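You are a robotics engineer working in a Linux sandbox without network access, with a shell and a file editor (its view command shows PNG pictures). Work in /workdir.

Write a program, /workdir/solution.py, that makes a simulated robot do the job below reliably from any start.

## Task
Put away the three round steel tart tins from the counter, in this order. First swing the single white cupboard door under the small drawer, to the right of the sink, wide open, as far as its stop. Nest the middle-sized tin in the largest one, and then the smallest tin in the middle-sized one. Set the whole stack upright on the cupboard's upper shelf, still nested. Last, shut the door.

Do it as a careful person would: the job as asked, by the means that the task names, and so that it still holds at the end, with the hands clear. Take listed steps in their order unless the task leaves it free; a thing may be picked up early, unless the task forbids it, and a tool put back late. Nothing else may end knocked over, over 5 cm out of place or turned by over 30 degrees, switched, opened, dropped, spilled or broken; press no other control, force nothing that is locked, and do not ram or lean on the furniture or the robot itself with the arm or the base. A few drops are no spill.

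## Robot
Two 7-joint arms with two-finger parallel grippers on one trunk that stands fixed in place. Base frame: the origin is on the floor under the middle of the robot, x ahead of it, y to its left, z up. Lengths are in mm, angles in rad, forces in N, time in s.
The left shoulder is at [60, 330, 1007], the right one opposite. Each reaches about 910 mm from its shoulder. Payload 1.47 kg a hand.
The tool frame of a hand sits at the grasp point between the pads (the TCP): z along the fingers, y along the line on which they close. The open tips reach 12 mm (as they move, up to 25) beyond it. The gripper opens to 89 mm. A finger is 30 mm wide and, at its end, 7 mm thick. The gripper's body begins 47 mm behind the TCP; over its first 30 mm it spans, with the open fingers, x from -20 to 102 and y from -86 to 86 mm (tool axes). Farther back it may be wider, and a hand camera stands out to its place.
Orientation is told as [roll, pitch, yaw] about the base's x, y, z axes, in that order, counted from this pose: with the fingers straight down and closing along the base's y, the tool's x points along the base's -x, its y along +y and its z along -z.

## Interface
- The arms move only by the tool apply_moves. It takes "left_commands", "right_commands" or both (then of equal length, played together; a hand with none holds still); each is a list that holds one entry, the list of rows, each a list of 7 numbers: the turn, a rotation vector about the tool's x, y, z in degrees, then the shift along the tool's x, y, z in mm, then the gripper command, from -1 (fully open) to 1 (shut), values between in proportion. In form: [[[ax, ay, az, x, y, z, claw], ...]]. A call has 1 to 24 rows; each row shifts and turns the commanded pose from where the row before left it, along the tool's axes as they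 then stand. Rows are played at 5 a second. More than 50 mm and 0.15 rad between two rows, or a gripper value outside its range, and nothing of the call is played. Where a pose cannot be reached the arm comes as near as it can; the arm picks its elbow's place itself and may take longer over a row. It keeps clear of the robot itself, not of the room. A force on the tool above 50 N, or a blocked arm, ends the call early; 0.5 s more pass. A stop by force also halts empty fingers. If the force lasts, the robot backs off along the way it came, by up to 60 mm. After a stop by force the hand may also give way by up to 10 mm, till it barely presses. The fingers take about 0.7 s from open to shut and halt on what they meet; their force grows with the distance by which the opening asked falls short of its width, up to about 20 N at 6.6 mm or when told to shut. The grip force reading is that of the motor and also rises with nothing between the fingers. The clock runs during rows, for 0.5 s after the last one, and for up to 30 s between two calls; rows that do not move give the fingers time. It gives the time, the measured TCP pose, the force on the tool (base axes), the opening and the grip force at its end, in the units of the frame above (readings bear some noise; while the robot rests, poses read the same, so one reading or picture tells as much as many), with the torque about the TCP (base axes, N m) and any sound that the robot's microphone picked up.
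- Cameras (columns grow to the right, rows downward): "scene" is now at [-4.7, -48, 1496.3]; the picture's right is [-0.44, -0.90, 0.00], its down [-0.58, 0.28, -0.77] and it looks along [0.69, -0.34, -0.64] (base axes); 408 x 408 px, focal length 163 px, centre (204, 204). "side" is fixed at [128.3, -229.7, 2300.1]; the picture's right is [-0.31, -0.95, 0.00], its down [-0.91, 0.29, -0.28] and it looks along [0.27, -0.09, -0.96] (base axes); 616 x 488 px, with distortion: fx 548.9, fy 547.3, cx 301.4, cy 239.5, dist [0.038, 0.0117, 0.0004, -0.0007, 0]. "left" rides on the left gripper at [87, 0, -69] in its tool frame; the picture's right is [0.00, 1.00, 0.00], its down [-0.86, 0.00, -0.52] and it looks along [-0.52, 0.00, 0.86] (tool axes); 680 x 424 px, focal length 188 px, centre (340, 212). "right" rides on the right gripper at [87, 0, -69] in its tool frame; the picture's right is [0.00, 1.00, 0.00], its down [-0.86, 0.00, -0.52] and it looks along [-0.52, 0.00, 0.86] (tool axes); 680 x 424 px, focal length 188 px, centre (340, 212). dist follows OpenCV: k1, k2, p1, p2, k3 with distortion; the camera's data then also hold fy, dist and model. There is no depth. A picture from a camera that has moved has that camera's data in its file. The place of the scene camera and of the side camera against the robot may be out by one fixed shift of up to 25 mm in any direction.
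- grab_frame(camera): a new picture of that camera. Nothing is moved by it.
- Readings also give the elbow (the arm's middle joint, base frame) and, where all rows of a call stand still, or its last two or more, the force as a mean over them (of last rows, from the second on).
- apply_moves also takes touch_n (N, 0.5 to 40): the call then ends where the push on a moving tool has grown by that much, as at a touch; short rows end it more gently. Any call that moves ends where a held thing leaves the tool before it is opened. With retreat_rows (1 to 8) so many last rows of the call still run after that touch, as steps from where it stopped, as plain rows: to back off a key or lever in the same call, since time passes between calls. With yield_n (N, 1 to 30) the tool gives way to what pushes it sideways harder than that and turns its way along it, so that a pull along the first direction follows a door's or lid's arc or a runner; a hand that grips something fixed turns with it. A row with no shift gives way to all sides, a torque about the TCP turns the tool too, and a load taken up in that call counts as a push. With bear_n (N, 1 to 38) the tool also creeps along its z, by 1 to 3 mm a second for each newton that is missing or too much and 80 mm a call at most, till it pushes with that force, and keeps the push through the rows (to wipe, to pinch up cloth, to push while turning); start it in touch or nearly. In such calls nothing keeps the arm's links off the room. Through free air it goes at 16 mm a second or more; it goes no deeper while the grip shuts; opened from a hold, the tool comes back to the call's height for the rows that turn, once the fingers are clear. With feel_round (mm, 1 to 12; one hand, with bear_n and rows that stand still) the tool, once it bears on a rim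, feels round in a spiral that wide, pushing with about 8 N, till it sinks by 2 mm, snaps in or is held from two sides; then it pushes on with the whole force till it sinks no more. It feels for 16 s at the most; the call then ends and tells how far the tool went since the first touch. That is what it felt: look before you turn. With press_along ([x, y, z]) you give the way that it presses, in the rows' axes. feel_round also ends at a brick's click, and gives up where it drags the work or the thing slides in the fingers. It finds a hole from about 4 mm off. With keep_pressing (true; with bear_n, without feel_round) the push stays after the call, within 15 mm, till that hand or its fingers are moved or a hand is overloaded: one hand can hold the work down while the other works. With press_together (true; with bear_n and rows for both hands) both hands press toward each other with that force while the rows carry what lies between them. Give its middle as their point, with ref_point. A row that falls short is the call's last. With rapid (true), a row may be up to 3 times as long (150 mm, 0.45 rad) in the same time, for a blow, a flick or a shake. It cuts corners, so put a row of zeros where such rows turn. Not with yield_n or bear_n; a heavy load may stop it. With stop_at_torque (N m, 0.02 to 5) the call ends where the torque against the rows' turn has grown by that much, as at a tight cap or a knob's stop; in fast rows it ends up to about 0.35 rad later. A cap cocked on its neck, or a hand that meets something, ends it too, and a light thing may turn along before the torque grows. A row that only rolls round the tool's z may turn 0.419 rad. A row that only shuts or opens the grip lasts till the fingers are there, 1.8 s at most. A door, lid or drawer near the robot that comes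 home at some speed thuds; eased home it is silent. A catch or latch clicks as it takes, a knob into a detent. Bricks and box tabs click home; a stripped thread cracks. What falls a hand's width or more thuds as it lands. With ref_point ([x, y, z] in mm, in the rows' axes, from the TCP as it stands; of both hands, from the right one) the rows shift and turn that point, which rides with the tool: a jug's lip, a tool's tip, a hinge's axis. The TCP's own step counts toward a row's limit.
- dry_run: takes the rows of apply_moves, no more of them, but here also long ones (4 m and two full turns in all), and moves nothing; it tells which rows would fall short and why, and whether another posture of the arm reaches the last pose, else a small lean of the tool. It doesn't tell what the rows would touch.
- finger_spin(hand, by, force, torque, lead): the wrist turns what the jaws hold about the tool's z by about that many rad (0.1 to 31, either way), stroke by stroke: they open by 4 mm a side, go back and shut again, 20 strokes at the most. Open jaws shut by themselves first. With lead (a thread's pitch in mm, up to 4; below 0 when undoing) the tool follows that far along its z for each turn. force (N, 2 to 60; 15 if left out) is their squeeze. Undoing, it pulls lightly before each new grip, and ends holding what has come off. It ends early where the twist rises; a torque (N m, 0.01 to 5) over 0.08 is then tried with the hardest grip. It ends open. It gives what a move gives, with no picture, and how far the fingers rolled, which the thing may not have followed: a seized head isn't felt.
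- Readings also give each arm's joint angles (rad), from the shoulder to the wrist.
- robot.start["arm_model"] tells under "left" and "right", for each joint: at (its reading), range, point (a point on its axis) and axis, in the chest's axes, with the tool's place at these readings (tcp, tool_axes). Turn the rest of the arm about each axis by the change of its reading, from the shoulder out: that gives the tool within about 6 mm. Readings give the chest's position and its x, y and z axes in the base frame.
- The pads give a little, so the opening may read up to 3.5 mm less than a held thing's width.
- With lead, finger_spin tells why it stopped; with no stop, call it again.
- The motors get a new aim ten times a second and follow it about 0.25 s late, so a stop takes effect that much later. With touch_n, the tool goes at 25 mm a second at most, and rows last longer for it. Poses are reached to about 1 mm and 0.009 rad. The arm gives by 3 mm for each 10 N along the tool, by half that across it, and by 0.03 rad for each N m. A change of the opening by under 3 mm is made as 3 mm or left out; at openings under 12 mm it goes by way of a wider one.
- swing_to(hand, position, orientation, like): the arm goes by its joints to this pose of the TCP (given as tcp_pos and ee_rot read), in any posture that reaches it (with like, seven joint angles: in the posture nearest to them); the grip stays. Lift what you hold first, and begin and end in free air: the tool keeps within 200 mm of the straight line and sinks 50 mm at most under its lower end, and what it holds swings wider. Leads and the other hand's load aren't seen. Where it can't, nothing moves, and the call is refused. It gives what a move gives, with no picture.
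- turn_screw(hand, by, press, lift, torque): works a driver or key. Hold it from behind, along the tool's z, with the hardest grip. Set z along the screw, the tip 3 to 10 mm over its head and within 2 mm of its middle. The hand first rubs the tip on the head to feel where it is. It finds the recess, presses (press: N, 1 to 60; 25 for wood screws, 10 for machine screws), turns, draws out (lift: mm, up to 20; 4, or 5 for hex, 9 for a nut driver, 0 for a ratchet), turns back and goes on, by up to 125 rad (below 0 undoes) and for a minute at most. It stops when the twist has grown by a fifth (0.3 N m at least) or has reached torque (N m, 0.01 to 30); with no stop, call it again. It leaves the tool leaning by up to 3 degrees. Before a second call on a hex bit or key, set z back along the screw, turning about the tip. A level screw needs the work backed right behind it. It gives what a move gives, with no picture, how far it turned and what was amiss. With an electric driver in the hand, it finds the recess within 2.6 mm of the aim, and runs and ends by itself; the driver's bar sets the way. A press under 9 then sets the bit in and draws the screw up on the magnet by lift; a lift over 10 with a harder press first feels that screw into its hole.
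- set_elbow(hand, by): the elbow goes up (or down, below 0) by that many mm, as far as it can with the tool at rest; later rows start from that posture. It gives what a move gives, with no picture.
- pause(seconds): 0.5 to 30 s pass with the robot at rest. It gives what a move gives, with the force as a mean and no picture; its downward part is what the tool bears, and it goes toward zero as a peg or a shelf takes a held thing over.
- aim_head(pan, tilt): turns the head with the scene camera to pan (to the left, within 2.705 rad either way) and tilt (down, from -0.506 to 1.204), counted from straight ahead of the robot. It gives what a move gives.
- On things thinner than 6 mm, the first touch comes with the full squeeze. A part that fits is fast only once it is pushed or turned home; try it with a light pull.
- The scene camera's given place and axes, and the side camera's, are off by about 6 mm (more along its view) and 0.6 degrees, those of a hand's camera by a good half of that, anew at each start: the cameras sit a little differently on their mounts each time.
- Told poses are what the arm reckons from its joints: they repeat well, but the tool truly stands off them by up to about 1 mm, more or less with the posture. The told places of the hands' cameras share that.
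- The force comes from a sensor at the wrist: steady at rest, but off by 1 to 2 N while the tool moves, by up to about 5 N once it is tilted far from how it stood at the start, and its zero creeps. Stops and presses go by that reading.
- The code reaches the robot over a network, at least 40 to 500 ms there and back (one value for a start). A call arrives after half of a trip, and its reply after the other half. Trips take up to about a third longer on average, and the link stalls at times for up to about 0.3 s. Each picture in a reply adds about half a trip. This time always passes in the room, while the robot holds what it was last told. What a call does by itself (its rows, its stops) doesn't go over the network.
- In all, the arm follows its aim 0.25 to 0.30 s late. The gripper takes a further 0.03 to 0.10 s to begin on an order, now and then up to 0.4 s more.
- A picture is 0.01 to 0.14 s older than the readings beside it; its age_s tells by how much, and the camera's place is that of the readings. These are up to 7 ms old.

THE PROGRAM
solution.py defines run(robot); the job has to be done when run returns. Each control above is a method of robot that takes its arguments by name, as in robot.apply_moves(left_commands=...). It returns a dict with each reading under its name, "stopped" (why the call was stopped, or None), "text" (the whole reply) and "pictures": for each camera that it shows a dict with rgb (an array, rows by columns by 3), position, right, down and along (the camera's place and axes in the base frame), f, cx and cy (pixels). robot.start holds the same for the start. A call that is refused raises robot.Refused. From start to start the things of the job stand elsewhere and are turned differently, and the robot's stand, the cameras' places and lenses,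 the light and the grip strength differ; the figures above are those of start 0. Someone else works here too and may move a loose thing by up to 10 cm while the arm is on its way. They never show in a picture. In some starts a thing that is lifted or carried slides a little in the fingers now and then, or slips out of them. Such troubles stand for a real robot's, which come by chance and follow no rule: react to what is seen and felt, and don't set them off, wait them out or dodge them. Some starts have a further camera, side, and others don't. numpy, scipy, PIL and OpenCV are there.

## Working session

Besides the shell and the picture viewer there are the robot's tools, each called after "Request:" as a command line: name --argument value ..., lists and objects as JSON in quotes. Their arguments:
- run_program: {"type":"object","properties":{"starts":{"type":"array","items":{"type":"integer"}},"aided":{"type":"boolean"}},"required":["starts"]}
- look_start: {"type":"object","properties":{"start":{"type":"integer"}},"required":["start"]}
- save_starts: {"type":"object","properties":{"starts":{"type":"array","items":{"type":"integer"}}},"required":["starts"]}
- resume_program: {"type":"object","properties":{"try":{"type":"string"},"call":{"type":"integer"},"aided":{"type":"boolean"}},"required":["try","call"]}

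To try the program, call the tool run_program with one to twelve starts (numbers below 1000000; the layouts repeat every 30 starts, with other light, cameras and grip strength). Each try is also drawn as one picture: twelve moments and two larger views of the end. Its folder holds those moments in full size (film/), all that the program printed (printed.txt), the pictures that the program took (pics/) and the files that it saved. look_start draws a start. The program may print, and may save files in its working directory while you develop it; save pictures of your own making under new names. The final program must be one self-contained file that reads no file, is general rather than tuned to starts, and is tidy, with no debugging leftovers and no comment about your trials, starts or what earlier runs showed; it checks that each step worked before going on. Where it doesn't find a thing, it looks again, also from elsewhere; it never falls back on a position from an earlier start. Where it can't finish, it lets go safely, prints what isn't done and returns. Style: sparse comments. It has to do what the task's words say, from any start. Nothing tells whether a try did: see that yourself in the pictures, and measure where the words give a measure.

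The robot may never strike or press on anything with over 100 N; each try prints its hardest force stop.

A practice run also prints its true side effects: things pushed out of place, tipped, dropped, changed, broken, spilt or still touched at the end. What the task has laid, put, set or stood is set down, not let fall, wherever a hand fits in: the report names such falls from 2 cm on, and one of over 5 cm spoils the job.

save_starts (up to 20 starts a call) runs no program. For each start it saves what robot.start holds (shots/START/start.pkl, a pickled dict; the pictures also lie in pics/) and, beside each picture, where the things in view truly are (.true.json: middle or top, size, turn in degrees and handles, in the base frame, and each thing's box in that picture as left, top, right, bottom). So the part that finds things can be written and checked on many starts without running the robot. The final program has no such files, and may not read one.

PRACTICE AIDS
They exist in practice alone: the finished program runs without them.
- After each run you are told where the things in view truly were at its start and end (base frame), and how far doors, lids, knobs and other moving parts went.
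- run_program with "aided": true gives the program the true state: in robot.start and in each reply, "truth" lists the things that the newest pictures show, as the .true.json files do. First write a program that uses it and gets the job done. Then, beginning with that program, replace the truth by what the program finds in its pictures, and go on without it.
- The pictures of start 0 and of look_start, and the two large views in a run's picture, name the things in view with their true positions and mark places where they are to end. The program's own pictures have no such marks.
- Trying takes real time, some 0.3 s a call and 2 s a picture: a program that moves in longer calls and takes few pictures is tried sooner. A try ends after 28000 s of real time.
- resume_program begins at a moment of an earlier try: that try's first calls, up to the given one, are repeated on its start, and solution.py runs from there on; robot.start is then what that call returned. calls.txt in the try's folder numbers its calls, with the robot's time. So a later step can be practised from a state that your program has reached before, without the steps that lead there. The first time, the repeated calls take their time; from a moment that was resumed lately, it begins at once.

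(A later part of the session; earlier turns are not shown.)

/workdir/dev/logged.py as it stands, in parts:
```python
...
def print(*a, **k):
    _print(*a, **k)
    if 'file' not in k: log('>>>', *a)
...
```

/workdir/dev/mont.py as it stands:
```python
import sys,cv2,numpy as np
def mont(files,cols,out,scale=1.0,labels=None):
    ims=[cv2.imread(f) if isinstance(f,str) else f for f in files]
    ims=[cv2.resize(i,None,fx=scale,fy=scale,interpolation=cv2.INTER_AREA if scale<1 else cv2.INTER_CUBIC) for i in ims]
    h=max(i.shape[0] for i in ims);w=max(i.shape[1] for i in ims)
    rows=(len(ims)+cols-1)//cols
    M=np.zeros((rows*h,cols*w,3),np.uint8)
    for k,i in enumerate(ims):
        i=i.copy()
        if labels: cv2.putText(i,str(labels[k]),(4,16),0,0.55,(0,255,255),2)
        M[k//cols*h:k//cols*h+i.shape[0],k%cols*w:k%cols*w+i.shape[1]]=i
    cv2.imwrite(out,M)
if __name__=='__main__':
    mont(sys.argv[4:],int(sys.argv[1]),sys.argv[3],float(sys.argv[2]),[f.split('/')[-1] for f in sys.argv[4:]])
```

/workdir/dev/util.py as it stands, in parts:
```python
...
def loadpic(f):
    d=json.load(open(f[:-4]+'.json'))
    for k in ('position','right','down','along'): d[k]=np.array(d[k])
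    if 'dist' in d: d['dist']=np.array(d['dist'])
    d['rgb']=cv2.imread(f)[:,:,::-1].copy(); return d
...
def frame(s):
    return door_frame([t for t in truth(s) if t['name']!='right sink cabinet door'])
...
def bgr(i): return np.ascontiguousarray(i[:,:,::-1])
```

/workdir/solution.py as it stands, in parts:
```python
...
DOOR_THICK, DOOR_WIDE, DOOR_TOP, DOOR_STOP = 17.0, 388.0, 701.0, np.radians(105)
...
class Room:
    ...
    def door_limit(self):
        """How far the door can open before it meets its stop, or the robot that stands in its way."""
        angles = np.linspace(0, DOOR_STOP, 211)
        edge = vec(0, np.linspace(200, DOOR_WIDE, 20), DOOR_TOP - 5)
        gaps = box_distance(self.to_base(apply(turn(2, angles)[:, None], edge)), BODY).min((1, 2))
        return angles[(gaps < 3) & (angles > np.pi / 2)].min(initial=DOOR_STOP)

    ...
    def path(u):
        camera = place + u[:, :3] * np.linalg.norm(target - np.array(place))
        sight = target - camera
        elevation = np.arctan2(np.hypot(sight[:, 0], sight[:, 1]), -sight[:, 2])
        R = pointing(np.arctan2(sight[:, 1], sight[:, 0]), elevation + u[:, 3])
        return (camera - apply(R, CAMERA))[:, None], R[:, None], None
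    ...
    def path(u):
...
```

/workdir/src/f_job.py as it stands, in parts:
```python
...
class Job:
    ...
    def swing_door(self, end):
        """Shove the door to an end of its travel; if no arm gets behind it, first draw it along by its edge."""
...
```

```bash
cd /workdir && cat > dev/door4.py <<'EOF'
import sys; sys.path.insert(0,'dev')
from util import *
for s,a in ((18,93.8),(24,102.5),(27,102.0)):
    o,h=frame(s)
    for ang in (a,105):
        t=h+np.pi/2+np.radians(ang)
        print(s, ang, np.round(o[:2]+388*np.array([np.cos(t),np.sin(t)]),1))
EOF
./py dev/door4.py; grep -n "def open_door" -A8 src/*.py; grep -n "print(" src/*.py | cut -c1-170; cat dev/final.py; tail -75 solution.py
```

```text
18 93.8 [162.1 -68.4]
18 105 [ 118. -130.]
24 102.5 [161.8  -9.5]
24 105 [153. -24.]
27 102.0 [ 161.3 -170.5]
27 105 [ 141.6 -175.2]
src/f_job.py:97:    def open_door(self):
src/f_job.py-98-        if self.room.door < AJAR:
src/f_job.py-99-            self.pull_door()
src/f_job.py-100-        self.swing_door(DOOR_STOP)
src/f_job.py-101-
src/f_job.py-102-    def shut_door(self):
src/f_job.py-103-        self.swing_door(0.0)
src/f_job.py-104-
src/f_job.py-105-    def pull_door(self):
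src/f_job.py:60:                print(f'Trying again: {mishap}.')
src/f_job.py:428:            print(f'Stopped: {trouble}. Not done: {", ".join(job.undone(index))}.')
src/f_job.py:432:                print(f'The hand could not be drawn clear: {trouble}.')
src/f_job.py:434:    print('The tins stand nested on the upper shelf and the door is shut.')
import glob,re,ast,builtins
txt='\n\n\n'.join(open(p).read().strip('\n') for p in sorted(glob.glob('/workdir/src/*.py')))+'\n'
keep=[l for l in txt.split('\n') if not re.match(r"\s*(log\(|if .*: log\(|self\.picture\('\w+'\)$)",l)]
txt=re.sub(r"self\.picture\('\w+'\)","self.picture()",'\n'.join(keep)).replace('def picture(self, tag)','def picture(self)')
txt=re.sub(r'\n{4,}','\n\n\n',txt)
assert not re.search(r'(?<!np\.)\blog\(',txt)
open('/workdir/solution.py','w').write(txt)
tree=ast.parse(txt)
loads={n.id for n in ast.walk(tree) if isinstance(n,ast.Name) and isinstance(n.ctx,ast.Load)}|{n.attr for n in ast.walk(tree) if isinstance(n,ast.Attribute) and isinstance(n.ctx,ast.Load)}
for n in ast.walk(tree):
    if isinstance(n,(ast.FunctionDef,ast.ClassDef)) and n.name not in loads and n.name not in('run','__init__'): print('unused def',n.name)
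    if isinstance(n,ast.alias) and (n.asname or n.name) not in loads: print('unused import',n.name)
    if isinstance(n,ast.Attribute) and isinstance(n.ctx,ast.Store) and n.attr not in loads: print('unused attr',n.attr)
    if isinstance(n,(ast.FunctionDef,ast.Module)):
        L={m.id for m in ast.walk(n) if isinstance(m,ast.Name) and isinstance(m.ctx,ast.Load)}
        S={m.id for m in ast.walk(n) if isinstance(m,ast.Name) and isinstance(m.ctx,ast.Store)}|({a.arg for a in n.args.args} if isinstance(n,ast.FunctionDef) else set())
        for v in S-L-{'_','self'}: print('unused name',getattr(n,'name','module'),v)
for i,l in enumerate(txt.split('\n'),1):
    if len(l)>125: print(i,len(l),l.strip()[:150])
print(txt.count('\n'),'lines')
        free = arms.force(hand)[2]
        arms.follow(hand, P[1:], R[1:])
        if arms.force(hand)[2] - free > 4:
            raise Mishap(f'the {name} tin caught on the rim')

    def shelve(self):
        arms, room = self.arms, self.room
        placing = self.plan('reach the shelf', shelve_move(), effort=3)
        hand, tilt = placing.hand, placing.u[0]
        try:
            plan, held = self.take('large', lambda: lift_move(room.tins['large'], tilt, self.facing),
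                                   hands=[hand], near=placing.q[0])
        except OutOfReach:
            self.move_aside('large')
            raise Mishap('the stack stood too far off')
        room.tins, load, put_down = {}, (TINS['large'] + 2, held.axes[:, 2]), self.put_back
        route = room.route(hand, plan.q[LIFTED], placing.q[0], arms.opening(hand), *load)
        arms.follow(hand, plan.P[LIFTED], plan.R[LIFTED], step=12)
        if np.linalg.norm(self.slide(self.picture(), held)) > 5:
            raise Mishap('the stack slid in the fingers')
        self.put_back = lambda: (arms.travel(hand, plan.q[LIFTED], *load), put_down())
        arms.travel(hand, placing.q[0], *load, route)
        offset = held.offset + self.slide(self.picture(), held, least=0)
        spot, R = vec(*placing.u[2:4], SHELF_Z), placing.R[-1]
        way = placing.P + spot - R @ offset - placing.P[-1]
        early = arms.attempt(hand, way[1:-1], R, step=15)
        felt = not early and arms.attempt(hand, way[-1] - 8 * UP, R, step=2, touch_n=2)
        if arms.holding(hand) and not (felt and arms.pose(hand)[0][2] < way[-1, 2] + 12):
            raise Mishap('the shelf was not felt where it should be')
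        self.put_back = None
        arms.grip(hand, FULL_OPEN)
        if arms.attempt(hand, way[0 if early else -2::-1], R, step=15):
            arms.withdraw(hand)
        self.check_shelf(spot)

    def check_shelf(self, spot):
        self.room.tins = {'large': spot}
        for place in (None, [-120, 0, 180], [-150, 60, 150], [-150, -60, 150]):
            try:
                feet = find_stack(self.picture() if place is None else self.view(spot + place, spot), spot, 70, 0.6)
            except OutOfReach:
                continue
            if len(feet) == len(TINS) and feet['large'][0] > DOOR_THICK + TINS['large'] + 3:
                return
        raise Trouble('the nested stack is not seen on the shelf')

    def stow(self):
        if self.missing():
            self.survey()
        for name in ('middle', 'small'):
            if name not in self.nested:
                self.nest(name)
        self.shelve()

    def undone(self, index):
        steps = ['open the door', *(f'nest the {name} tin' for name in ('middle', 'small') if name not in self.nested),
                 'set the stack on the shelf', 'shut the door', 'clear the hands']
        return steps[(0, 0, 1, -2, -1)[index]:]


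def run(robot):
    job = Job(robot)
    steps = [(job.find_cupboard, 2, None), (job.open_door, 4, None), (job.stow, 15, job.survey),
             (job.shut_door, 4, None), (job.clear_hands, 2, None)]
    for index, step in enumerate(steps):
        try:
            job.persist(*step)
        except (Trouble, robot.Refused) as trouble:
            print(f'Stopped: {trouble}. Not done: {", ".join(job.undone(index))}.')
            try:
                job.let_go()
            except (Trouble, robot.Refused) as trouble:
                print(f'The hand could not be drawn clear: {trouble}.')
            return
    print('The tins stand nested on the upper shelf and the door is shut.')
```

```bash
cd /workdir && cat > dev/e_note.py <<'EOF'
p='src/f_job.py'
s=open(p).read()
old="""        self.swing_door(DOOR_STOP)

    def shut_door"""
new="""        self.swing_door(DOOR_STOP)
        if self.room.door_limit() < DOOR_STOP:
            print(f"The robot's trunk is in the door's way: it opens to about {np.degrees(self.room.door):.0f} degrees.")

    def shut_door"""
assert s.count(old)==1
open(p,'w').write(s.replace(old,new))
EOF
./py dev/e_note.py && ./py dev/final.py && diff dev/final_v1.py solution.py; cp solution.py dev/final_v2.py
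./py -c "
import numpy as np
s=np.random.default_rng().integers(2000,999999,10); print(s.tolist(), (s%30).tolist())"
```

```text
1443 lines
1123a1124,1125
>         if self.room.door_limit() < DOOR_STOP:
>             print(f"The robot's trunk is in the door's way: it opens to about {np.degrees(self.room.door):.0f} degrees.")
[630320, 67334, 785733, 971660, 707432, 776214, 982858, 961637, 878424, 517012] [20, 14, 3, 20, 2, 24, 28, 17, 24, 22]
```

Request:
run_program --starts '[630320,67334,785733,971660,707432,776214,982858,961637,878424,517012]'

```text
start 630320: the program ran to its end; ended at 275 s after 133 calls; force stops 0; side effects: none; picture: runs/031_start630320/film.png
truly, at the start (base frame, mm): pan cabinet door middle [558.0, -414.0, 413.0], turned to 0.0 degrees (shut 0.0, open 105.0); tart mold middle [673.0, -575.0, 926.0], turned -100.0 degrees; tart mold middle [722.0, -341.0, 926.0], turned -49.0 degrees; tart mold middle [593.0, -441.0, 926.0], turned 41.0 degrees
truly, at the end (base frame, mm): pan cabinet door middle [558.0, -414.0, 413.0], turned to 0.0 degrees (shut 0.0, open 105.0); tart mold middle [666.0, -424.0, 435.0], turned -87.0 degrees; tart mold middle [665.0, -424.0, 431.0], turned -37.0 degrees; tart mold middle [667.0, -425.0, 439.0], turned 78.0 degrees
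truly, parts that move: pan cabinet door turns from 0 (shut) to 105 (open) degrees: 0 at the start, 0 to 105 on the way, 0 at the end; cutlery drawer slides from 0 (shut) to 359 (open) mm: 0 at the start, 0 to 0 on the way, 0 at the end; right sink cabinet door turns from 0 (shut) to 105 (open) degrees: 0 at the start, 0 to 0 on the way, 0 at the end
The tins stand nested on the upper shelf and the door is shut.

start 67334: the program ran to its end; ended at 295 s after 158 calls; force stops 0; side effects: none; picture: runs/031_start67334/film.png
truly, at the start (base frame, mm): pan cabinet door middle [558.0, -414.0, 413.0], turned to 0.0 degrees (shut 0.0, open 105.0); tart mold middle [571.0, -534.0, 926.0], turned 28.0 degrees; tart mold middle [688.0, -580.0, 926.0], turned -64.0 degrees; tart mold middle [720.0, -246.0, 926.0], turned -158.0 degrees
truly, at the end (base frame, mm): pan cabinet door middle [558.0, -414.0, 413.0], turned to 0.0 degrees (shut 0.0, open 105.0); tart mold middle [665.0, -361.0, 435.0], turned 44.0 degrees; tart mold middle [665.0, -360.0, 431.0], turned -59.0 degrees; tart mold middle [666.0, -362.0, 439.0], turned -166.0 degrees
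truly, parts that move: pan cabinet door turns from 0 (shut) to 105 (open) degrees: 0 at the start, 0 to 105 on the way, 0 at the end; dishwasher start button slides from 0 (shut) to 3 (open) mm: -0 at the start, -0 to -0 on the way, -0 at the end; cutlery drawer slides from 0 (shut) to 359 (open) mm: 0 at the start, 0 to 0 on the way, 0 at the end; right sink cabinet door turns from 0 (shut) to 105 (open) degrees: 0 at the start, 0 to 0 on the way, 0 at the end; cold tap turns from 0 (shut) to 80 (open) degrees: 0 at the start, 0 to 0 on the way, 0 at the end
Trying again: the right arm stopped short: stopped (right hand): the held thing left the tool; the commanded pose is now the measured one.
The tins stand nested on the upper shelf and the door is shut.

start 785733: the program ran to its end; ended at 236 s after 120 calls; force stops 0; side effects: none; picture: runs/031_start785733/film.png
truly, at the start (base frame, mm): pan cabinet door middle [658.0, 86.0, 413.0], turned to 0.0 degrees (shut 0.0, open 105.0); tart mold middle [776.0, -63.0, 926.0], turned 104.0 degrees; tart mold middle [763.0, 266.0, 926.0], turned 150.0 degrees; tart mold middle [842.0, 106.0, 926.0], turned 158.0 degrees
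truly, at the end (base frame, mm): pan cabinet door middle [658.0, 86.0, 413.0], turned to 0.0 degrees (shut 0.0, open 105.0); tart mold middle [730.0, 163.0, 435.0], turned 78.0 degrees; tart mold middle [730.0, 162.0, 431.0], turned 128.0 degrees; tart mold middle [732.0, 164.0, 439.0], turned -180.0 degrees
truly, parts that move: pan cabinet door turns from 0 (shut) to 105 (open) degrees: 0 at the start, 0 to 105 on the way, 0 at the end; cutlery drawer slides from 0 (shut) to 359 (open) mm: 0 at the start, 0 to 0 on the way, 0 at the end; right sink cabinet door turns from 0 (shut) to 105 (open) degrees: 0 at the start, 0 to 0 on the way, 0 at the end; left sink cabinet door turns from 0 (shut) to 105 (open) degrees: 0 at the start, 0 to 0 on the way, 0 at the end
The tins stand nested on the upper shelf and the door is shut.

start 971660: the program ran to its end; ended at 258 s after 146 calls; force stops 0; side effects: none; picture: runs/031_start971660/film.png
truly, at the start (base frame, mm): pan cabinet door middle [558.0, -414.0, 413.0], turned to 0.0 degrees (shut 0.0, open 105.0); tart mold middle [673.0, -575.0, 926.0], turned -100.0 degrees; tart mold middle [722.0, -341.0, 926.0], turned -49.0 degrees; tart mold middle [593.0, -441.0, 926.0], turned 41.0 degrees
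truly, at the end (base frame, mm): pan cabinet door middle [558.0, -414.0, 413.0], turned to 0.0 degrees (shut 0.0, open 105.0); tart mold middle [664.0, -429.0, 435.0], turned -96.0 degrees; tart mold middle [664.0, -430.0, 431.0], turned -46.0 degrees; tart mold middle [664.0, -428.0, 439.0], turned 52.0 degrees; dishwasher quick wash button middle [534.0, 628.0, 785.0], slid to -0.0 (shut 0.0, open 3.0)
truly, parts that move: pan cabinet door turns from 0 (shut) to 105 (open) degrees: 0 at the start, 0 to 105 on the way, 0 at the end; dishwasher start button slides from 0 (shut) to 3 (open) mm: -0 at the start, -0 to -0 on the way, -0 at the end; dishwasher quick wash button slides from 0 (shut) to 3 (open) mm: -0 at the start, -0 to -0 on the way, -0 at the end; cutlery drawer slides from 0 (shut) to 359 (open) mm: 0 at the start, 0 to 0 on the way, 0 at the end; right sink cabinet door turns from 0 (shut) to 105 (open) degrees: 0 at the start, 0 to 0 on the way, 0 at the end
Trying again: the right arm stopped short: stopped in row 11 (right hand): the held thing left the tool; the commanded pose is now the measured one.
The tins stand nested on the upper shelf and the door is shut.

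start 707432: the program ran to its end; ended at 230 s after 128 calls; force stops 0; side effects: none; picture: runs/031_start707432/film.png
truly, at the start (base frame, mm): pan cabinet door middle [609.0, 386.0, 413.0], turned to 0.0 degrees (shut 0.0, open 105.0); tart mold middle [637.0, 257.0, 926.0], turned 49.0 degrees; tart mold middle [621.0, 403.0, 926.0], turned -28.0 degrees; tart mold middle [729.0, 315.0, 926.0], turned -95.0 degrees
truly, at the end (base frame, mm): pan cabinet door middle [609.0, 386.0, 413.0], turned to 0.0 degrees (shut 0.0, open 105.0); tart mold middle [717.0, 377.0, 435.0], turned 22.0 degrees; tart mold middle [717.0, 378.0, 431.0], turned -42.0 degrees; tart mold middle [718.0, 376.0, 439.0], turned -102.0 degrees; pan cabinet upper shelf top [903.0, 390.0, 420.0], turned -90.0 degrees
truly, parts that move: pan cabinet door turns from 0 (shut) to 105 (open) degrees: 0 at the start, 0 to 105 on the way, 0 at the end; cutlery drawer slides from 0 (shut) to 359 (open) mm: 0 at the start, 0 to 0 on the way, 0 at the end; right sink cabinet door turns from 0 (shut) to 105 (open) degrees: 0 at the start, 0 to 0 on the way, 0 at the end; cold tap turns from 0 (shut) to 80 (open) degrees: 0 at the start, 0 to 0 on the way, 0 at the end; faucet spout turns from -70 (shut) to 70 (open) degrees: 0 at the start, 0 to 0 on the way, 0 at the end; hand soap pump slides from 0 (shut) to 14 (open) mm: -0 at the start, -0 to -0 on the way, -0 at the end; hot tap turns from 0 (shut) to 80 (open) degrees: 0 at the start, 0 to 0 on the way, 0 at the end; hall light switch turns from -18 (shut) to 18 (open) degrees: 18 at the start, 18 to 18 on the way, 18 at the end
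The tins stand nested on the upper shelf and the door is shut.

start 776214: the program ran to its end; ended at 231 s after 120 calls; force stops 0; side effects: none; picture: runs/031_start776214/film.png
truly, at the start (base frame, mm): pan cabinet door middle [633.0, -86.0, 413.0], turned to 0.0 degrees (shut 0.0, open 105.0); tart mold middle [690.0, -246.0, 926.0], turned 53.0 degrees; tart mold middle [561.0, -198.0, 926.0], turned -96.0 degrees; tart mold middle [684.0, -90.0, 926.0], turned -122.0 degrees
truly, at the end (base frame, mm): pan cabinet door middle [633.0, -86.0, 413.0], turned to 0.0 degrees (shut 0.0, open 105.0); tart mold middle [645.0, -192.0, 435.0], turned 89.0 degrees; tart mold middle [646.0, -192.0, 431.0], turned -57.0 degrees; tart mold middle [646.0, -190.0, 439.0], turned -80.0 degrees
truly, parts that move: pan cabinet door turns from 0 (shut) to 105 (open) degrees: 0 at the start, 0 to 102.5 on the way, 0 at the end; cutlery drawer slides from 0 (shut) to 359 (open) mm: 0 at the start, 0 to 0 on the way, 0 at the end; right sink cabinet door turns from 0 (shut) to 105 (open) degrees: 0 at the start, 0 to 0 on the way, 0 at the end
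The robot's trunk is in the door's way: it opens to about 102 degrees.
The tins stand nested on the upper shelf and the door is shut.

start 982858: the program ran to its end; ended at 330 s after 153 calls; force stops 0; side effects: none; picture: runs/031_start982858/film.png
truly, at the start (base frame, mm): pan cabinet door middle [658.0, 86.0, 413.0], turned to 0.0 degrees (shut 0.0, open 105.0); tart mold middle [752.0, -68.0, 926.0], turned -93.0 degrees; tart mold middle [852.0, 44.0, 926.0], turned -120.0 degrees; tart mold middle [672.0, 276.0, 926.0], turned 103.0 degrees
truly, at the end (base frame, mm): pan cabinet door middle [658.0, 86.0, 413.0], turned to 0.0 degrees (shut 0.0, open 105.0); tart mold middle [731.0, 161.0, 435.0], turned -54.0 degrees; tart mold middle [730.0, 162.0, 431.0], turned -110.0 degrees; tart mold middle [732.0, 162.0, 439.0], turned 111.0 degrees; pan cabinet upper shelf top [953.0, 90.0, 420.0], turned -90.0 degrees
truly, parts that move: pan cabinet door turns from 0 (shut) to 105 (open) degrees: 0 at the start, 0 to 105 on the way, 0 at the end; cutlery drawer slides from 0 (shut) to 359 (open) mm: 0 at the start, 0 to 0 on the way, 0 at the end; right sink cabinet door turns from 0 (shut) to 105 (open) degrees: 0 at the start, 0 to 0 on the way, 0 at the end; faucet spout turns from -70 (shut) to 70 (open) degrees: 0 at the start, 0 to 0 on the way, 0 at the end; cold tap turns from 0 (shut) to 80 (open) degrees: 0 at the start, 0 to 0 on the way, 0 at the end
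Trying again: the tins stood too far apart.
The tins stand nested on the upper shelf and the door is shut.

start 961637: the program ran to its end; ended at 274 s after 134 calls; force stops 0; side effects: cookie cutter tipped; cookie cutter was dropped, not set down; picture: runs/031_start961637/film.png
truly, at the start (base frame, mm): pan cabinet door middle [703.0, -157.0, 413.0], turned to 0.0 degrees (shut 0.0, open 105.0); tart mold middle [747.0, -379.0, 926.0], turned 26.0 degrees; tart mold middle [639.0, -276.0, 926.0], turned 167.0 degrees; tart mold middle [837.0, -148.0, 926.0], turned 136.0 degrees
truly, at the end (base frame, mm): pan cabinet door middle [396.0, -184.0, 413.0], turned to 105.0 degrees (shut 0.0, open 105.0); tart mold middle [619.0, 101.0, 19.0], turned -38.0 degrees; tart mold middle [602.0, -57.0, 11.0], turned -110.0 degrees; tart mold middle [-1656.0, 931.0, 22.0], turned -74.0 degrees; dish brush middle [1003.0, -340.0, 930.0], turned 30.0 degrees; cutlery drawer middle [830.0, -281.0, 778.0], slid to 0.0 (shut 0.0, open 359.0); wine glass middle [1089.0, -438.0, 1015.0], turned -135.0 degrees; wine glass middle [1008.0, -534.0, 1015.0], turned -135.0 degrees
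truly, parts that move: pan cabinet door turns from 0 (shut) to 105 (open) degrees: 0 at the start, 0 to 105 on the way, 105 at the end; cutlery drawer slides from 0 (shut) to 359 (open) mm: 0 at the start, 0 to 0 on the way, 0 at the end; right sink cabinet door turns from 0 (shut) to 105 (open) degrees: 0 at the start, 0 to 0 on the way, 0 at the end
Trying again: the stack slid in the fingers.
Trying again: the right arm stopped short: stopped (right hand): the held thing left the tool; the commanded pose is now the measured one.
Stopped: not all three tins were found. Not done: nest the middle tin, nest the small tin, set the stack on the shelf, shut the door, clear the hands.

start 878424: the program ran to its end; ended at 231 s after 120 calls; force stops 0; side effects: none; picture: runs/031_start878424/film.png
truly, at the start (base frame, mm): pan cabinet door middle [633.0, -86.0, 413.0], turned to 0.0 degrees (shut 0.0, open 105.0); tart mold middle [690.0, -246.0, 926.0], turned 53.0 degrees; tart mold middle [561.0, -198.0, 926.0], turned -96.0 degrees; tart mold middle [684.0, -90.0, 926.0], turned -122.0 degrees
truly, at the end (base frame, mm): pan cabinet door middle [633.0, -86.0, 413.0], turned to 0.0 degrees (shut 0.0, open 105.0); tart mold middle [646.0, -187.0, 435.0], turned 66.0 degrees; tart mold middle [646.0, -186.0, 431.0], turned -79.0 degrees; tart mold middle [646.0, -188.0, 439.0], turned -97.0 degrees
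truly, parts that move: pan cabinet door turns from 0 (shut) to 105 (open) degrees: 0 at the start, 0 to 102.5 on the way, 0 at the end; cutlery drawer slides from 0 (shut) to 359 (open) mm: 0 at the start, 0 to 0 on the way, 0 at the end; right sink cabinet door turns from 0 (shut) to 105 (open) degrees: 0 at the start, 0 to 0 on the way, 0 at the end
The robot's trunk is in the door's way: it opens to about 102 degrees.
The tins stand nested on the upper shelf and the door is shut.

start 517012: the program ran to its end; ended at 261 s after 142 calls; force stops 0; side effects: none; picture: runs/031_start517012/film.png
truly, at the start (base frame, mm): pan cabinet door middle [608.0, -164.0, 413.0], turned to 0.0 degrees (shut 0.0, open 105.0); tart mold middle [666.0, -51.0, 926.0], turned -21.0 degrees; tart mold middle [710.0, -216.0, 926.0], turned -131.0 degrees; tart mold middle [719.0, 34.0, 926.0], turned -157.0 degrees
truly, at the end (base frame, mm): pan cabinet door middle [608.0, -164.0, 413.0], turned to 0.0 degrees (shut 0.0, open 105.0); tart mold middle [713.0, -217.0, 435.0], turned -22.0 degrees; tart mold middle [713.0, -217.0, 431.0], turned -145.0 degrees; tart mold middle [713.0, -216.0, 439.0], turned -158.0 degrees
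truly, parts that move: pan cabinet door turns from 0 (shut) to 105 (open) degrees: 0 at the start, 0 to 105 on the way, 0 at the end; dishwasher start button slides from 0 (shut) to 3 (open) mm: -0 at the start, -0 to -0 on the way, -0 at the end; cutlery drawer slides from 0 (shut) to 359 (open) mm: 0 at the start, 0 to 0 on the way, 0 at the end; right sink cabinet door turns from 0 (shut) to 105 (open) degrees: 0 at the start, 0 to 0 on the way, 0 at the end; hand soap pump slides from 0 (shut) to 14 (open) mm: -0 at the start, -0 to -0 on the way, -0 at the end; left sink cabinet door turns from 0 (shut) to 105 (open) degrees: 0 at the start, 0 to 0 on the way, 0 at the end; cold tap turns from 0 (shut) to 80 (open) degrees: 0 at the start, 0 to 0 on the way, 0 at the end
Trying again: the right arm stopped short: stopped (right hand): the held thing left the tool; the commanded pose is now the measured one.
The tins stand nested on the upper shelf and the door is shut.
```

View /workdir/runs/031_start961637/film.png

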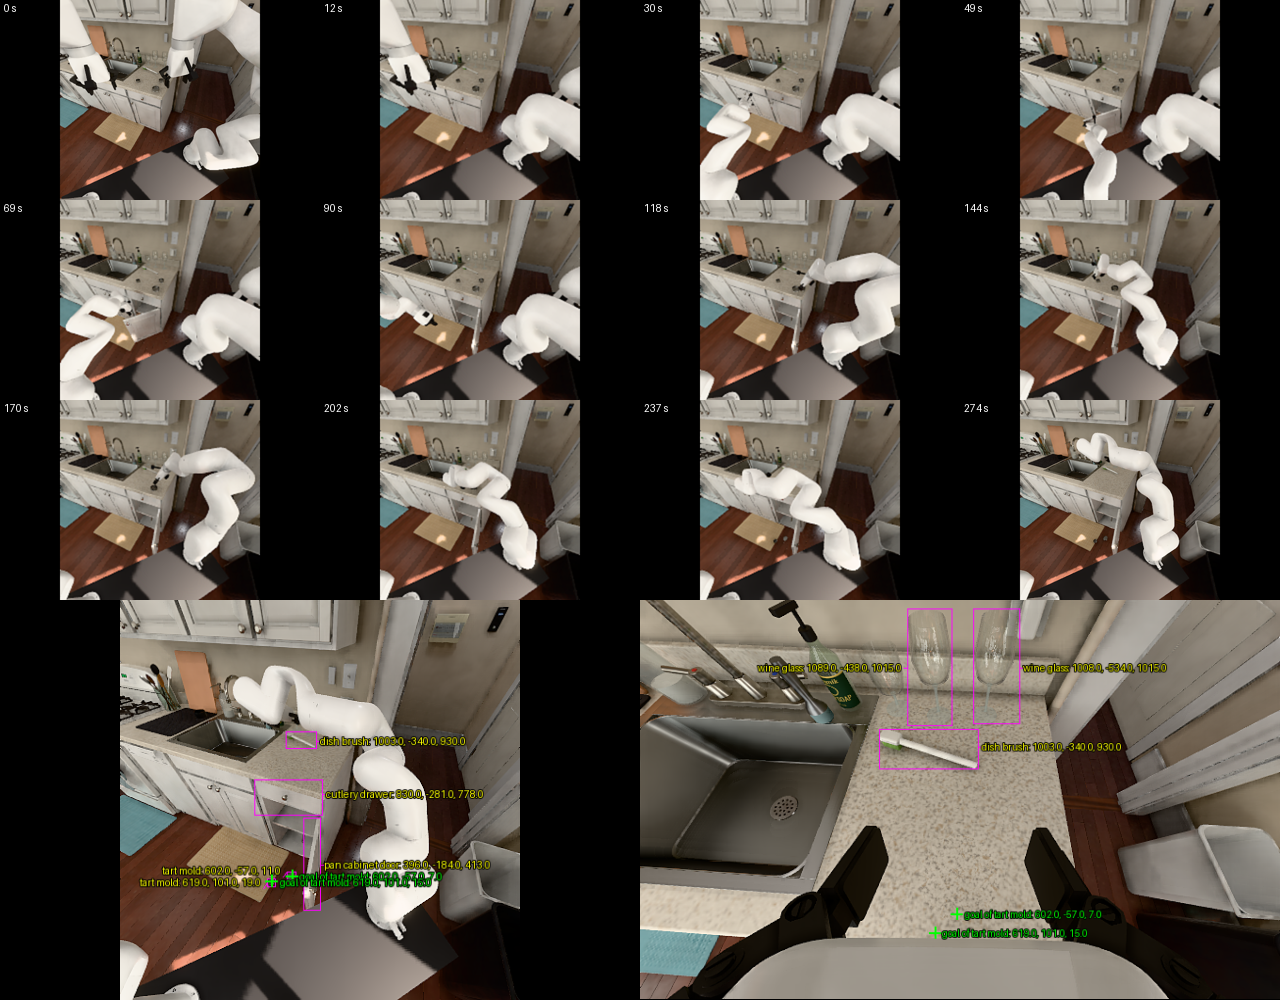

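```bash
cd /workdir; sed -n 60,140p runs/031_start961637/calls.txt | paste - - - | column -t; ls runs/031_start961637/pics | grep png | tr '\n' ' '; cat src/f_job.py
```

```text
000_left.png 000_right.png 000_scene.png 000_side.png 001_scene.png 002_left.png 003_right.png 014_left.png 061_right.png 063_right.png 066_right.png 068_right.png 071_right.png 077_right.png 083_right.png 086_right.png 088_right.png 090_right.png 093_right.png 099_right.png 109_right.png 111_right.png 114_right.png 116_right.png 118_right.png 126_right.png 129_right.png 132_right.png 134_right.png 137_right.png 139_right.png 141_right.png 148_right.png 151_right.png 159_left.png 165_right.png # ---------------------------------------------------------------- the job

Held = namedtuple('Held', 'names offset axes seen pattern')
LOOKOUTS = [((10, 200, 1210), (140, 200, COUNTER_Z)), ((0, 60, 1170), (150, 120, COUNTER_Z)),
            ((0, 380, 1170), (150, 330, COUNTER_Z)), ((120, 200, 1250), (260, 200, COUNTER_Z))]


class Job:
    def __init__(self, robot):
        self.room = Room()
        self.arms = Arms(robot, self.room)
        self.eyes = Eyes(robot, self.room, self.arms)
        self.hand = None
        self.nested = []
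        self.entries = {name: [] for name in TINS}
        self.put_back = None

    @property
    def facing(self):
        return -self.room.heading

    def plan(self, what, move, **options):
        plan = self.room.best(move, **options)
        if plan is None:
            raise OutOfReach(f'no arm can {what}')
        log('plan', what, plan.hand, 'cost %.1f slack %.0f' % (plan.cost, plan.slack), plan.u)
        return plan

    def begin(self, plan, opening):
        """Get the other arm out of the way and this one to the first pose of its plan."""
        arms, hand = self.arms, plan.hand
        self.hand = other(hand)
        arms.park(other(hand))
        self.hand = hand
        if opening < arms.asked[hand]:
            arms.grip(hand, opening)
        arms.travel(hand, plan.q[0])
        if opening > arms.asked[hand]:
            arms.grip(hand, opening)

    def view(self, place, target):
        self.begin(self.plan('look there', view_move(place, target)), FULL_OPEN)
        return self.picture('view')

    def picture(self, tag):
        return self.eyes.grab(self.hand)

    def persist(self, step, tries, recover=None):
        """Do a step, and after a mishap get the hand clear and do it again."""
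        for attempt in range(tries):
            try:
                if attempt:
                    self.let_go()
                if attempt and recover:
                    recover()
                return step()
            except Mishap as mishap:
                if attempt == tries - 1:
                    raise
                print(f'Trying again: {mishap}.')

    def let_go(self):
        """Set down whatever is held, where it came from, and draw the hand back."""
        arms, hand = self.arms, self.hand
        put_back, self.put_back = self.put_back, None
        if put_back and arms.holding(hand):
            put_back()
        elif hand:
            if arms.asked[hand] == 0 and (put_back or arms.holding(hand)):
                arms.grip(hand, max(arms.opening(hand) + 20, KNOB_OPENING))
            arms.withdraw(hand)

    def lookouts(self):
        """Pictures of the counter from above, from each place that an arm can reach."""
        for place, target in LOOKOUTS:
            try:
                yield self.view(place, target)
            except OutOfReach:
                continue

    def find_cupboard(self):
        self.eyes.find_cupboard()
        self.room.choose_rest()
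        for picture in self.lookouts():
            if self.eyes.refine_cupboard(picture):
                self.room.tins = find_tins(picture)
                log('tins', self.room.tins)
                return
        raise Mishap("the counter's edges were not found")

    def clear_hands(self):
        for self.hand in HANDS:
            self.arms.park(self.hand)

    # ------------------------------------------------------------ the door

    def open_door(self):
        if self.room.door < AJAR:
            self.pull_door()
        self.swing_door(DOOR_STOP)
        if self.room.door_limit() < DOOR_STOP:
            print(f"The robot's trunk is in the door's way: it opens to about {np.degrees(self.room.door):.0f} degrees.")

    def shut_door(self):
        self.swing_door(0.0)

    def pull_door(self):
        arms, room = self.arms, self.room
        plan = self.plan('reach the knob', pull_move(room.door))
        hand = plan.hand
        self.begin(plan, KNOB_OPENING)
        arms.follow(hand, plan.P[:3], plan.R[:3])
        if arms.attempt(hand, plan.P[3], plan.R[3], step=3, touch_n=3):
            arms.follow(hand, arms.pose(hand)[0] - 3 * plan.R[3, :, 2])
        width = arms.grip(hand, 0, yield_n=6)
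        log('knob', width, arms.force(hand), arms.pose(hand)[0] - plan.P[3])
        if abs(width - KNOB_WIDE) > 7:
            raise Mishap('the knob was missed')
        p, R = arms.pose(hand)
        angles = np.linspace(0, 1, 25)[1:] ** 1.4 * (plan.u[2] - room.door)
        for part in np.split(angles, [3, 8]):
            early = arms.attempt(hand, apply(turn(2, part), p), turn(2, part) @ R)
            log('pull', early, arms.force(hand), arms.opening(hand))
            if early:
                break
        room.door = self.door_angle(p @ turn(2, room.door))
        if early or not arms.holding(hand):
            raise Mishap(f'the door did not follow: {early}')
        arms.grip(hand, KNOB_OPENING)
        arms.withdraw(hand, 50)

    def swing_door(self, end):
        """Shove the door to an end of its travel; if no arm gets behind it, first draw it along by its edge."""
        room = self.room
        start = np.clip(room.door, 0.15, DOOR_STOP) if end == 0 else min(room.door, DOOR_STOP - 0.15)
        try:
            plan = self.plan('push the door', shove_move(start, end))
        except OutOfReach:
            part = start + np.clip((end - start) / 2, -0.65, 0.65)
            self.shove(self.plan("reach the door's edge", shove_move(start, part, hooked=True), effort=2), start, part)
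            start, plan = part, self.plan('push the door', shove_move(part, end))
        self.shove(plan, start, end)

    def shove(self, plan, start, end):
        arms, room, hand = self.arms, self.room, plan.hand
        side, last = np.sign(end - start), 3 + SHOVE_STEPS
        angles = np.linspace(start, end, SHOVE_STEPS + 1)
        P, R = plan.P[last] @ turn(2, end), turn(2, -end) @ plan.R[last]
        limit = {0: 0, DOOR_STOP: room.door_limit()}.get(end)
        near = end if limit is None else limit - side * 0.07
        free = 3 + np.flatnonzero(side * (near - angles) > 0)
        self.begin(plan, 0.0)
        arms.follow(hand, plan.P[1:3], plan.R[1:3], touch_n=10)
        arms.follow(hand, plan.P[3], plan.R[3], step=6)
        try:
            arms.follow(hand, [*plan.P[free], turn(2, near) @ P], [*plan.R[free], turn(2, near) @ R], step=16)
            log('shoved', arms.force(hand), 'posture error', room.joints[hand] - plan.q[last])
            if limit is not None:
                self.press_home(P, R, side, limit, end)
        finally:
            room.door = np.clip(self.door_angle(P), 0, DOOR_STOP)
        swing = turn(2, room.door - end)
        arms.follow(hand, apply(swing, plan.P[last + 1:]), swing @ plan.R[last + 1:])
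        self.picture('door')

    def door_angle(self, point):
        """The door's angle, if the TCP now stands at this point of the door's frame."""
        return (bearing(self.arms.pose(self.hand)[0]) - bearing(point) + 1) % (2 * np.pi) - 1

    def press_home(self, P, R, side, limit, end):
        """Ease the door on until it stands firm, which has to be at its limit or beyond."""
        before = None
        for push in (5, 9, 15, 24):
            now = self.door_angle(P)
            swing = turn(2, now + side * np.arange(0.008, max(side * (end - now), 0) + 0.06, 0.008))
            felt = self.arms.attempt(self.hand, apply(swing, P), swing @ R, touch_n=push)
            reached = side * (self.door_angle(P) - limit)
            log('home', bool(felt), np.degrees(self.door_angle(P)), self.arms.force(self.hand))
            if not felt:
                break
            if before is not None and reached - before < 0.004 and reached > -0.035:
                return
            before = reached
        raise Mishap("the door's stop was not felt where it should be")

    # ------------------------------------------------------------ the tins

    def survey(self):
        """Find all three tins, and which of them are nested; one that is stuck on the stack is taken off."""
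        room, found, close_up = self.room, {}, None
        stack = room.tins.get('large')
        for picture in self.lookouts():
            found.update(find_tins(picture))
            stack, self.nested = found.get('large', stack), []
            room.tins = dict(found)
            if stack is not None and len(found) < len(TINS):
                room.tins = {n: foot for n, foot in found.items() if np.linalg.norm(foot - stack) > 50}
                room.tins['large'] = stack
                close_up = self.view(stack + [-35, 0, 175], stack)
                if not self.check_stack(close_up):
                    continue
            log('survey', room.tins, self.nested)
            if not self.missing():
                return
        perched = {n: find_perched(close_up, n, room.tins['large']) for n in self.missing() if close_up}
        name = max(perched, key=lambda n: perched[n][0], default=None)
        log('perched', perched)
        if name is None or perched[name][0] < SURE + 0.2:
            raise Trouble('not all three tins were found')
        room.tins[name] = perched[name][1]
        self.move_aside(name)
        self.survey()

    def missing(self):
        return [name for name in TINS if name not in self.room.tins and name not in self.nested]

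    def look(self, name):
        """Note where the tins in view stand; returns how far the named one is from where it was thought to be."""
        tins, seen = self.room.tins, find_tins(self.picture('look'))
        if name not in seen:
            raise Mishap(f'the {name} tin is not in sight')
        shifts = {n: np.linalg.norm(foot - tins[n]) for n, foot in seen.items() if n in tins}
        tins.update({n: seen[n] for n in shifts if n == name or shifts[n] < 130})
        return shifts[name]

    def check_stack(self, picture):
        """Note where the large tin stands and which tins sit right down in it; returns whether it was seen."""
        feet = find_stack(picture, self.room.tins['large'])
        log('stack', feet)
        if feet:
            self.nested = list(feet)[1:]
            self.room.tins = {n: foot for n, foot in {**self.room.tins, **feet}.items() if n not in self.nested}
        return bool(feet)

    def take(self, name, move, **options):
        """Grip a tin from above, following it if it has been moved; returns the plan and how the tin sits in the hand."""
        arms, room, plan = self.arms, self.room, None
        perched = room.tins[name][2] > COUNTER_Z
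        for _ in range(1 if perched else 6):
            if plan is None or plan.slack < -3:
                plan = self.plan(f'take the {name} tin', move(), **options)
                self.begin(plan, grip_opening(name))
            hand = plan.hand
            for k, tolerance in enumerate((15, 6, 4)):
                if arms.attempt(hand, plan.P[k], plan.R[k], **({'touch_n': 3} if k == GRIP else {})):
                    break
                shift = 0 if perched else self.look(name)
                plan = room.redo(plan, move(), k)
                if shift > tolerance:
                    log('shifted', k, shift)
                    break
            else:
                width = arms.grip(hand, 0)
                log('width', width, arms.force(hand))
                if 1.7 * TINS[name] < width < 2 * TINS[name] + 3:
                    p, R = arms.pose(hand)
                    held = None if perched else self.gripped(name)
                    if held or perched:
                        self.put_back = lambda: self.set_down(name, [p + CARRY_HIGH * UP, p], R)
                        return plan, held
                arms.grip(hand, grip_opening(name))
            arms.follow(hand, vec(*arms.pose(hand)[0][:2], plan.P[0, 2]))
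        raise Mishap(f'the {name} tin could not be gripped')

    def gripped(self, name):
        """How a tin that still stands on the counter sits in the fingers: its foot and axes in the tool's axes."""
        p, R = self.arms.pose(self.hand)
        names = [name] + self.nested * (name == 'large')
        axes, foot = turn(2, bearing(R[:, 1]) - np.pi / 2), self.room.tins[name]
        score, foot, pattern = find_held(self.picture('gripped'), names, foot - (foot - p) @ axes[:, 1] * axes[:, 1], axes)
        if score < 0.25:
            return None
        return Held(names, (vec(*foot[:2], COUNTER_Z) - p) @ R, R.T @ axes, (foot - p) @ R, pattern)

    def slide(self, picture, held, least=0.5):
        """How far the load has slid in the fingers since it was gripped, in the tool's axes."""
        p, R = self.arms.pose(self.hand)
        score, foot, _ = find_held(picture, held.names, p + R @ held.seen, R @ held.axes, held.pattern)
        if score < least or not self.arms.holding(self.hand):
            raise Mishap(f'the {held.names[0]} tin is no longer seen in the fingers')
        slide = np.minimum(foot - p - R @ held.seen, [np.inf, np.inf, 0])
        log('slide', foot - p - R @ held.seen); log('score', score)
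        return slide @ R * (np.linalg.norm(slide) > 2)

    def set_down(self, name, way, R):
        """Carry the held tin along `way`, lower it until it is felt to stand, let go and rise."""
        arms, hand = self.arms, self.hand
        p = arms.pose(hand)[0]
        arms.follow(hand, vec(*p[:2], max(p[2], way[0][2])))
        arms.follow(hand, [*way[:-1], way[-1] + 16 * UP], R, step=20)
        arms.attempt(hand, vec(*way[-1][:2], way[-1][2] - 30), R, step=2, touch_n=2)
        self.put_back = None
        arms.grip(hand, grip_opening(name))
        arms.follow(hand, arms.pose(hand)[0] + HOVER * UP)

    def move_aside(self, name):
        """Stand a tin on a free patch near the counter's front, where it is easy to reach."""
        room = self.room
        spots = np.array([(x, y, COUNTER_Z) for x in (30, 70, 110) for y in range(40, 400, 40)], float)
        room_left = cdist(spots[:, :2], np.array(list(room.tins.values()))[:, :2]).min(1)
        distance = cdist(spots, room.from_base(list(SHOULDER.values()))).sum(1)
        spot = spots[np.argmin(distance + 20 * np.maximum(130 - room_left, 0))]
        plan, _ = self.take(name, lambda: transfer_move(name, room.tins[name], spot, self.facing, False))
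        self.arms.follow(plan.hand, plan.P[LIFTED:SIGHT + 1], plan.R[LIFTED:SIGHT + 1], step=20)
        self.set_down(name, plan.P[[SIGHT, LANDED]], plan.R[SIGHT])
        room.tins[name] = spot
        self.look(name)

    def nest(self, name):
        arms, room = self.arms, self.room

        def move():
            return transfer_move(name, room.tins[name], room.tins['large'], self.facing, True, self.entries[name])
        try:
            plan, held = self.take(name, move)
        except OutOfReach:
            self.move_aside(max((name, 'large'), key=lambda n: np.linalg.norm(room.to_base(room.tins[n]))))
            raise Mishap('the tins stood too far apart')
        hand, heading, tilt = plan.hand, self.facing + plan.u[1] + plan.u[2], plan.u[0]
        outer = (['large'] + self.nested)[-1]
        arms.follow(hand, plan.P[LIFTED:SIGHT + 1], plan.R[LIFTED:SIGHT + 1], step=20)
        for _ in range(4):
            picture, before = self.picture('sight'), room.tins['large']
            slide = self.slide(picture, held)
            target = find_stack(picture, before).get(outer)
            log('target', target)
            if target is None:
                raise Mishap(f'the {outer} tin is not in sight')
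            room.tins['large'] = vec(*target[:2], COUNTER_Z)
            if np.linalg.norm(room.tins['large'] - before) < 8:
                break
            plan = room.redo(plan, move(), SIGHT)
            if plan.slack < -3:
                raise Mishap('the large tin was moved out of reach')
            arms.follow(hand, plan.P[SIGHT], plan.R[SIGHT], step=20)
        if np.linalg.norm(slide) > 5:
            raise Mishap(f'the {name} tin slid in the fingers')
        self.entries[name].append(heading)
        self.enter(name, target + TIN_HIGH * UP, heading, tilt, held.offset + slide)
        self.put_back = None
        arms.grip(hand, 2 * TINS[name] + 12)
        arms.follow(hand, arms.pose(hand)[0] + 45 * UP - 25 * forward(heading))
        del room.tins[name]
        self.check_stack(self.picture('stack'))
        if name not in self.nested:
            raise Mishap(f'the {name} tin did not go in')

    def enter(self, name, mouth, heading, tilt, offset):
        """The fit is close: dip the foot's far edge into the rim, then level the tin as it draws the outer one along."""
        arms, hand = self.arms, self.hand
        ahead, lean = forward(heading), dip_lean(name)
        edge = offset + TINS[name] * ahead @ pointing(heading, tilt)
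        keys = np.array([(-8, 10, 1), (-8, -4, 1), (3, -4.5, 1), (7, -6, 0.67), (12, -6.5, 0.27), (13, -7, 0)])
        keys = between(list(keys[:, None]), (4, 4, 5, 6, 3))[0]
        R = pointing(heading, tilt - lean * keys[:, 2])
        P = mouth + (TINS[name] + keys[:, :1]) * ahead + keys[:, 1:2] * UP - R @ edge
        arms.follow(hand, P[0], R[0], step=15)
        self.picture('entry')
        free = arms.force(hand)[2]
        arms.follow(hand, P[1:], R[1:])
        log('entered', arms.force(hand)[2] - free, arms.opening(hand))
        if arms.force(hand)[2] - free > 4:
            raise Mishap(f'the {name} tin caught on the rim')

    def shelve(self):
        arms, room = self.arms, self.room
        placing = self.plan('reach the shelf', shelve_move(), effort=3)
        hand, tilt = placing.hand, placing.u[0]
        try:
            plan, held = self.take('large', lambda: lift_move(room.tins['large'], tilt, self.facing),
                                   hands=[hand], near=placing.q[0])
        except OutOfReach:
            self.move_aside('large')
            raise Mishap('the stack stood too far off')
        room.tins, load, put_down = {}, (TINS['large'] + 2, held.axes[:, 2]), self.put_back
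        route = room.route(hand, plan.q[LIFTED], placing.q[0], arms.opening(hand), *load)
        arms.follow(hand, plan.P[LIFTED], plan.R[LIFTED], step=12)
        if np.linalg.norm(self.slide(self.picture('lifted'), held)) > 5:
            raise Mishap('the stack slid in the fingers')
        self.put_back = lambda: (arms.travel(hand, plan.q[LIFTED], *load), put_down())
        arms.travel(hand, placing.q[0], *load, route)
        offset = held.offset + self.slide(self.picture('arrived'), held, least=0)
        spot, R = vec(*placing.u[2:4], SHELF_Z), placing.R[-1]
        way = placing.P + spot - R @ offset - placing.P[-1]
        early = arms.attempt(hand, way[1:-1], R, step=15)
        felt = not early and arms.attempt(hand, way[-1] - 8 * UP, R, step=2, touch_n=2)
        log('set', early, bool(felt), arms.pose(hand)[0] - way[-1], arms.force(hand), 'posture error', room.joints[hand] - placing.q[-1])
        if arms.holding(hand) and not (felt and arms.pose(hand)[0][2] < way[-1, 2] + 12):
            raise Mishap('the shelf was not felt where it should be')
        self.put_back = None
        arms.grip(hand, FULL_OPEN)
        if arms.attempt(hand, way[0 if early else -2::-1], R, step=15):
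            arms.withdraw(hand)
        self.check_shelf(spot)

    def check_shelf(self, spot):
        self.room.tins = {'large': spot}
        for place in (None, [-120, 0, 180], [-150, 60, 150], [-150, -60, 150]):
            try:
                feet = find_stack(self.picture('shelf') if place is None else self.view(spot + place, spot), spot, 70, 0.6)
            except OutOfReach:
                continue
            log('shelf', feet)
            if len(feet) == len(TINS) and feet['large'][0] > DOOR_THICK + TINS['large'] + 3:
                return
        raise Trouble('the nested stack is not seen on the shelf')

    def stow(self):
        if self.missing():
            self.survey()
        for name in ('middle', 'small'):
            if name not in self.nested:
                self.nest(name)
        self.shelve()

    def undone(self, index):
        steps = ['open the door', *(f'nest the {name} tin' for name in ('middle', 'small') if name not in self.nested),
                 'set the stack on the shelf', 'shut the door', 'clear the hands']
        return steps[(0, 0, 1, -2, -1)[index]:]


def run(robot):
    job = Job(robot)
    steps = [(job.find_cupboard, 2, None), (job.open_door, 4, None), (job.stow, 15, job.survey),
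             (job.shut_door, 4, None), (job.clear_hands, 2, None)]
    for index, step in enumerate(steps):
        try:
            job.persist(*step)
        except (Trouble, robot.Refused) as trouble:
            print(f'Stopped: {trouble}. Not done: {", ".join(job.undone(index))}.')
            try:
                job.let_go()
            except (Trouble, robot.Refused) as trouble:
                print(f'The hand could not be drawn clear: {trouble}.')
            return
    print('The tins stand nested on the upper shelf and the door is shut.')bash: column: command not found
```

```bash
cd /workdir && sed -n 78,134p runs/031_start961637/calls.txt | paste - - - ; cat > dev/f1.py <<'EOF'
import sys; sys.path.insert(0,'dev')
from util import *
d='runs/031_start961637/pics/'
o,h=frame(17); c,s=np.cos(h),np.sin(h); A=np.array([[c,-s,0],[s,c,0],[0,0,1]])
ims=[]
for n in (114,116,118,126,129,132,134,137,139,141,148,151):
    p=loadpic(d+f'{n:03d}_right.png'); print(n, np.round((p['position']-o)@A), np.round(p['along']@A,2))
    im=bgr(p['rgb'])[120:424,170:510].copy(); im=cv2.resize(im,None,fx=1.3,fy=1.3,interpolation=cv2.INTER_CUBIC); cv2.putText(im,str(n),(5,25),0,0.8,(0,255,255),2); ims.append(im)
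cv2.imwrite('dev/f1.png',np.vstack([np.hstack(ims[i:i+4]) for i in (0,4,8)]))
EOF
./py dev/f1.py
```

```text
78 178.7 s swing_to	79 180.6 s swing_to	80 182.5 s swing_to
81 184.0 s apply_moves	82 185.2 s apply_moves	83 185.6 s grab_frame
84 187.8 s apply_moves	85 188.2 s grab_frame	86 191.4 s apply_moves
87 191.9 s grab_frame	88 194.8 s apply_moves	89 195.2 s grab_frame
90 197.3 s apply_moves	91 197.7 s grab_frame	92 200.0 s apply_moves
93 201.6 s apply_moves	94 204.0 s apply_moves	95 205.6 s apply_moves
96 207.2 s apply_moves	97 209.1 s swing_to	98 209.5 s grab_frame
99 212.5 s swing_to	100 213.0 s grab_frame	101 217.5 s swing_to
102 218.7 s apply_moves	103 219.1 s grab_frame	104 221.3 s apply_moves
105 221.8 s grab_frame	106 224.7 s apply_moves	107 225.1 s grab_frame
108 228.1 s apply_moves	109 228.6 s grab_frame	110 230.8 s apply_moves
111 231.2 s grab_frame	112 234.0 s swing_to	113 235.8 s apply_moves
114 237.3 s apply_moves	115 239.4 s swing_to	116 241.0 s apply_moves
117 241.4 s grab_frame	118 244.1 s swing_to	119 245.9 s swing_to
120 246.4 s grab_frame	121 249.3 s swing_to	122 251.2 s swing_to
123 253.2 s swing_to	124 255.2 s swing_to	125 257.9 s swing_to
126 260.7 s apply_moves	127 261.1 s grab_frame	128 264.4 s swing_to
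129 266.4 s swing_to	130 268.3 s swing_to	131 270.3 s swing_to
132 270.7 s grab_frame	133 273.3 s apply_moves	
114 [  40.   92. 1052.] [ 0.32 -0.25 -0.91]
116 [  40.   92. 1053.] [ 0.32 -0.25 -0.91]
118 [  39.   92. 1086.] [ 0.32 -0.25 -0.91]
126 [  10.  202. 1197.] [ 0.32 -0.01 -0.95]
129 [  14.   89. 1087.] [ 0.03 -0.   -1.  ]
132 [  37.   89. 1112.] [ 0.37 -0.19 -0.91]
134 [  39.   89. 1083.] [ 0.36 -0.19 -0.91]
137 [  39.   90. 1052.] [ 0.36 -0.19 -0.91]
139 [  39.   91. 1052.] [ 0.36 -0.2  -0.91]
141 [  38.   89. 1087.] [ 0.36 -0.19 -0.91]
148 [  10.  202. 1215.] [ 0.33 -0.01 -0.94]
151 [   2.   62. 1182.] [ 0.31  0.12 -0.94]
```

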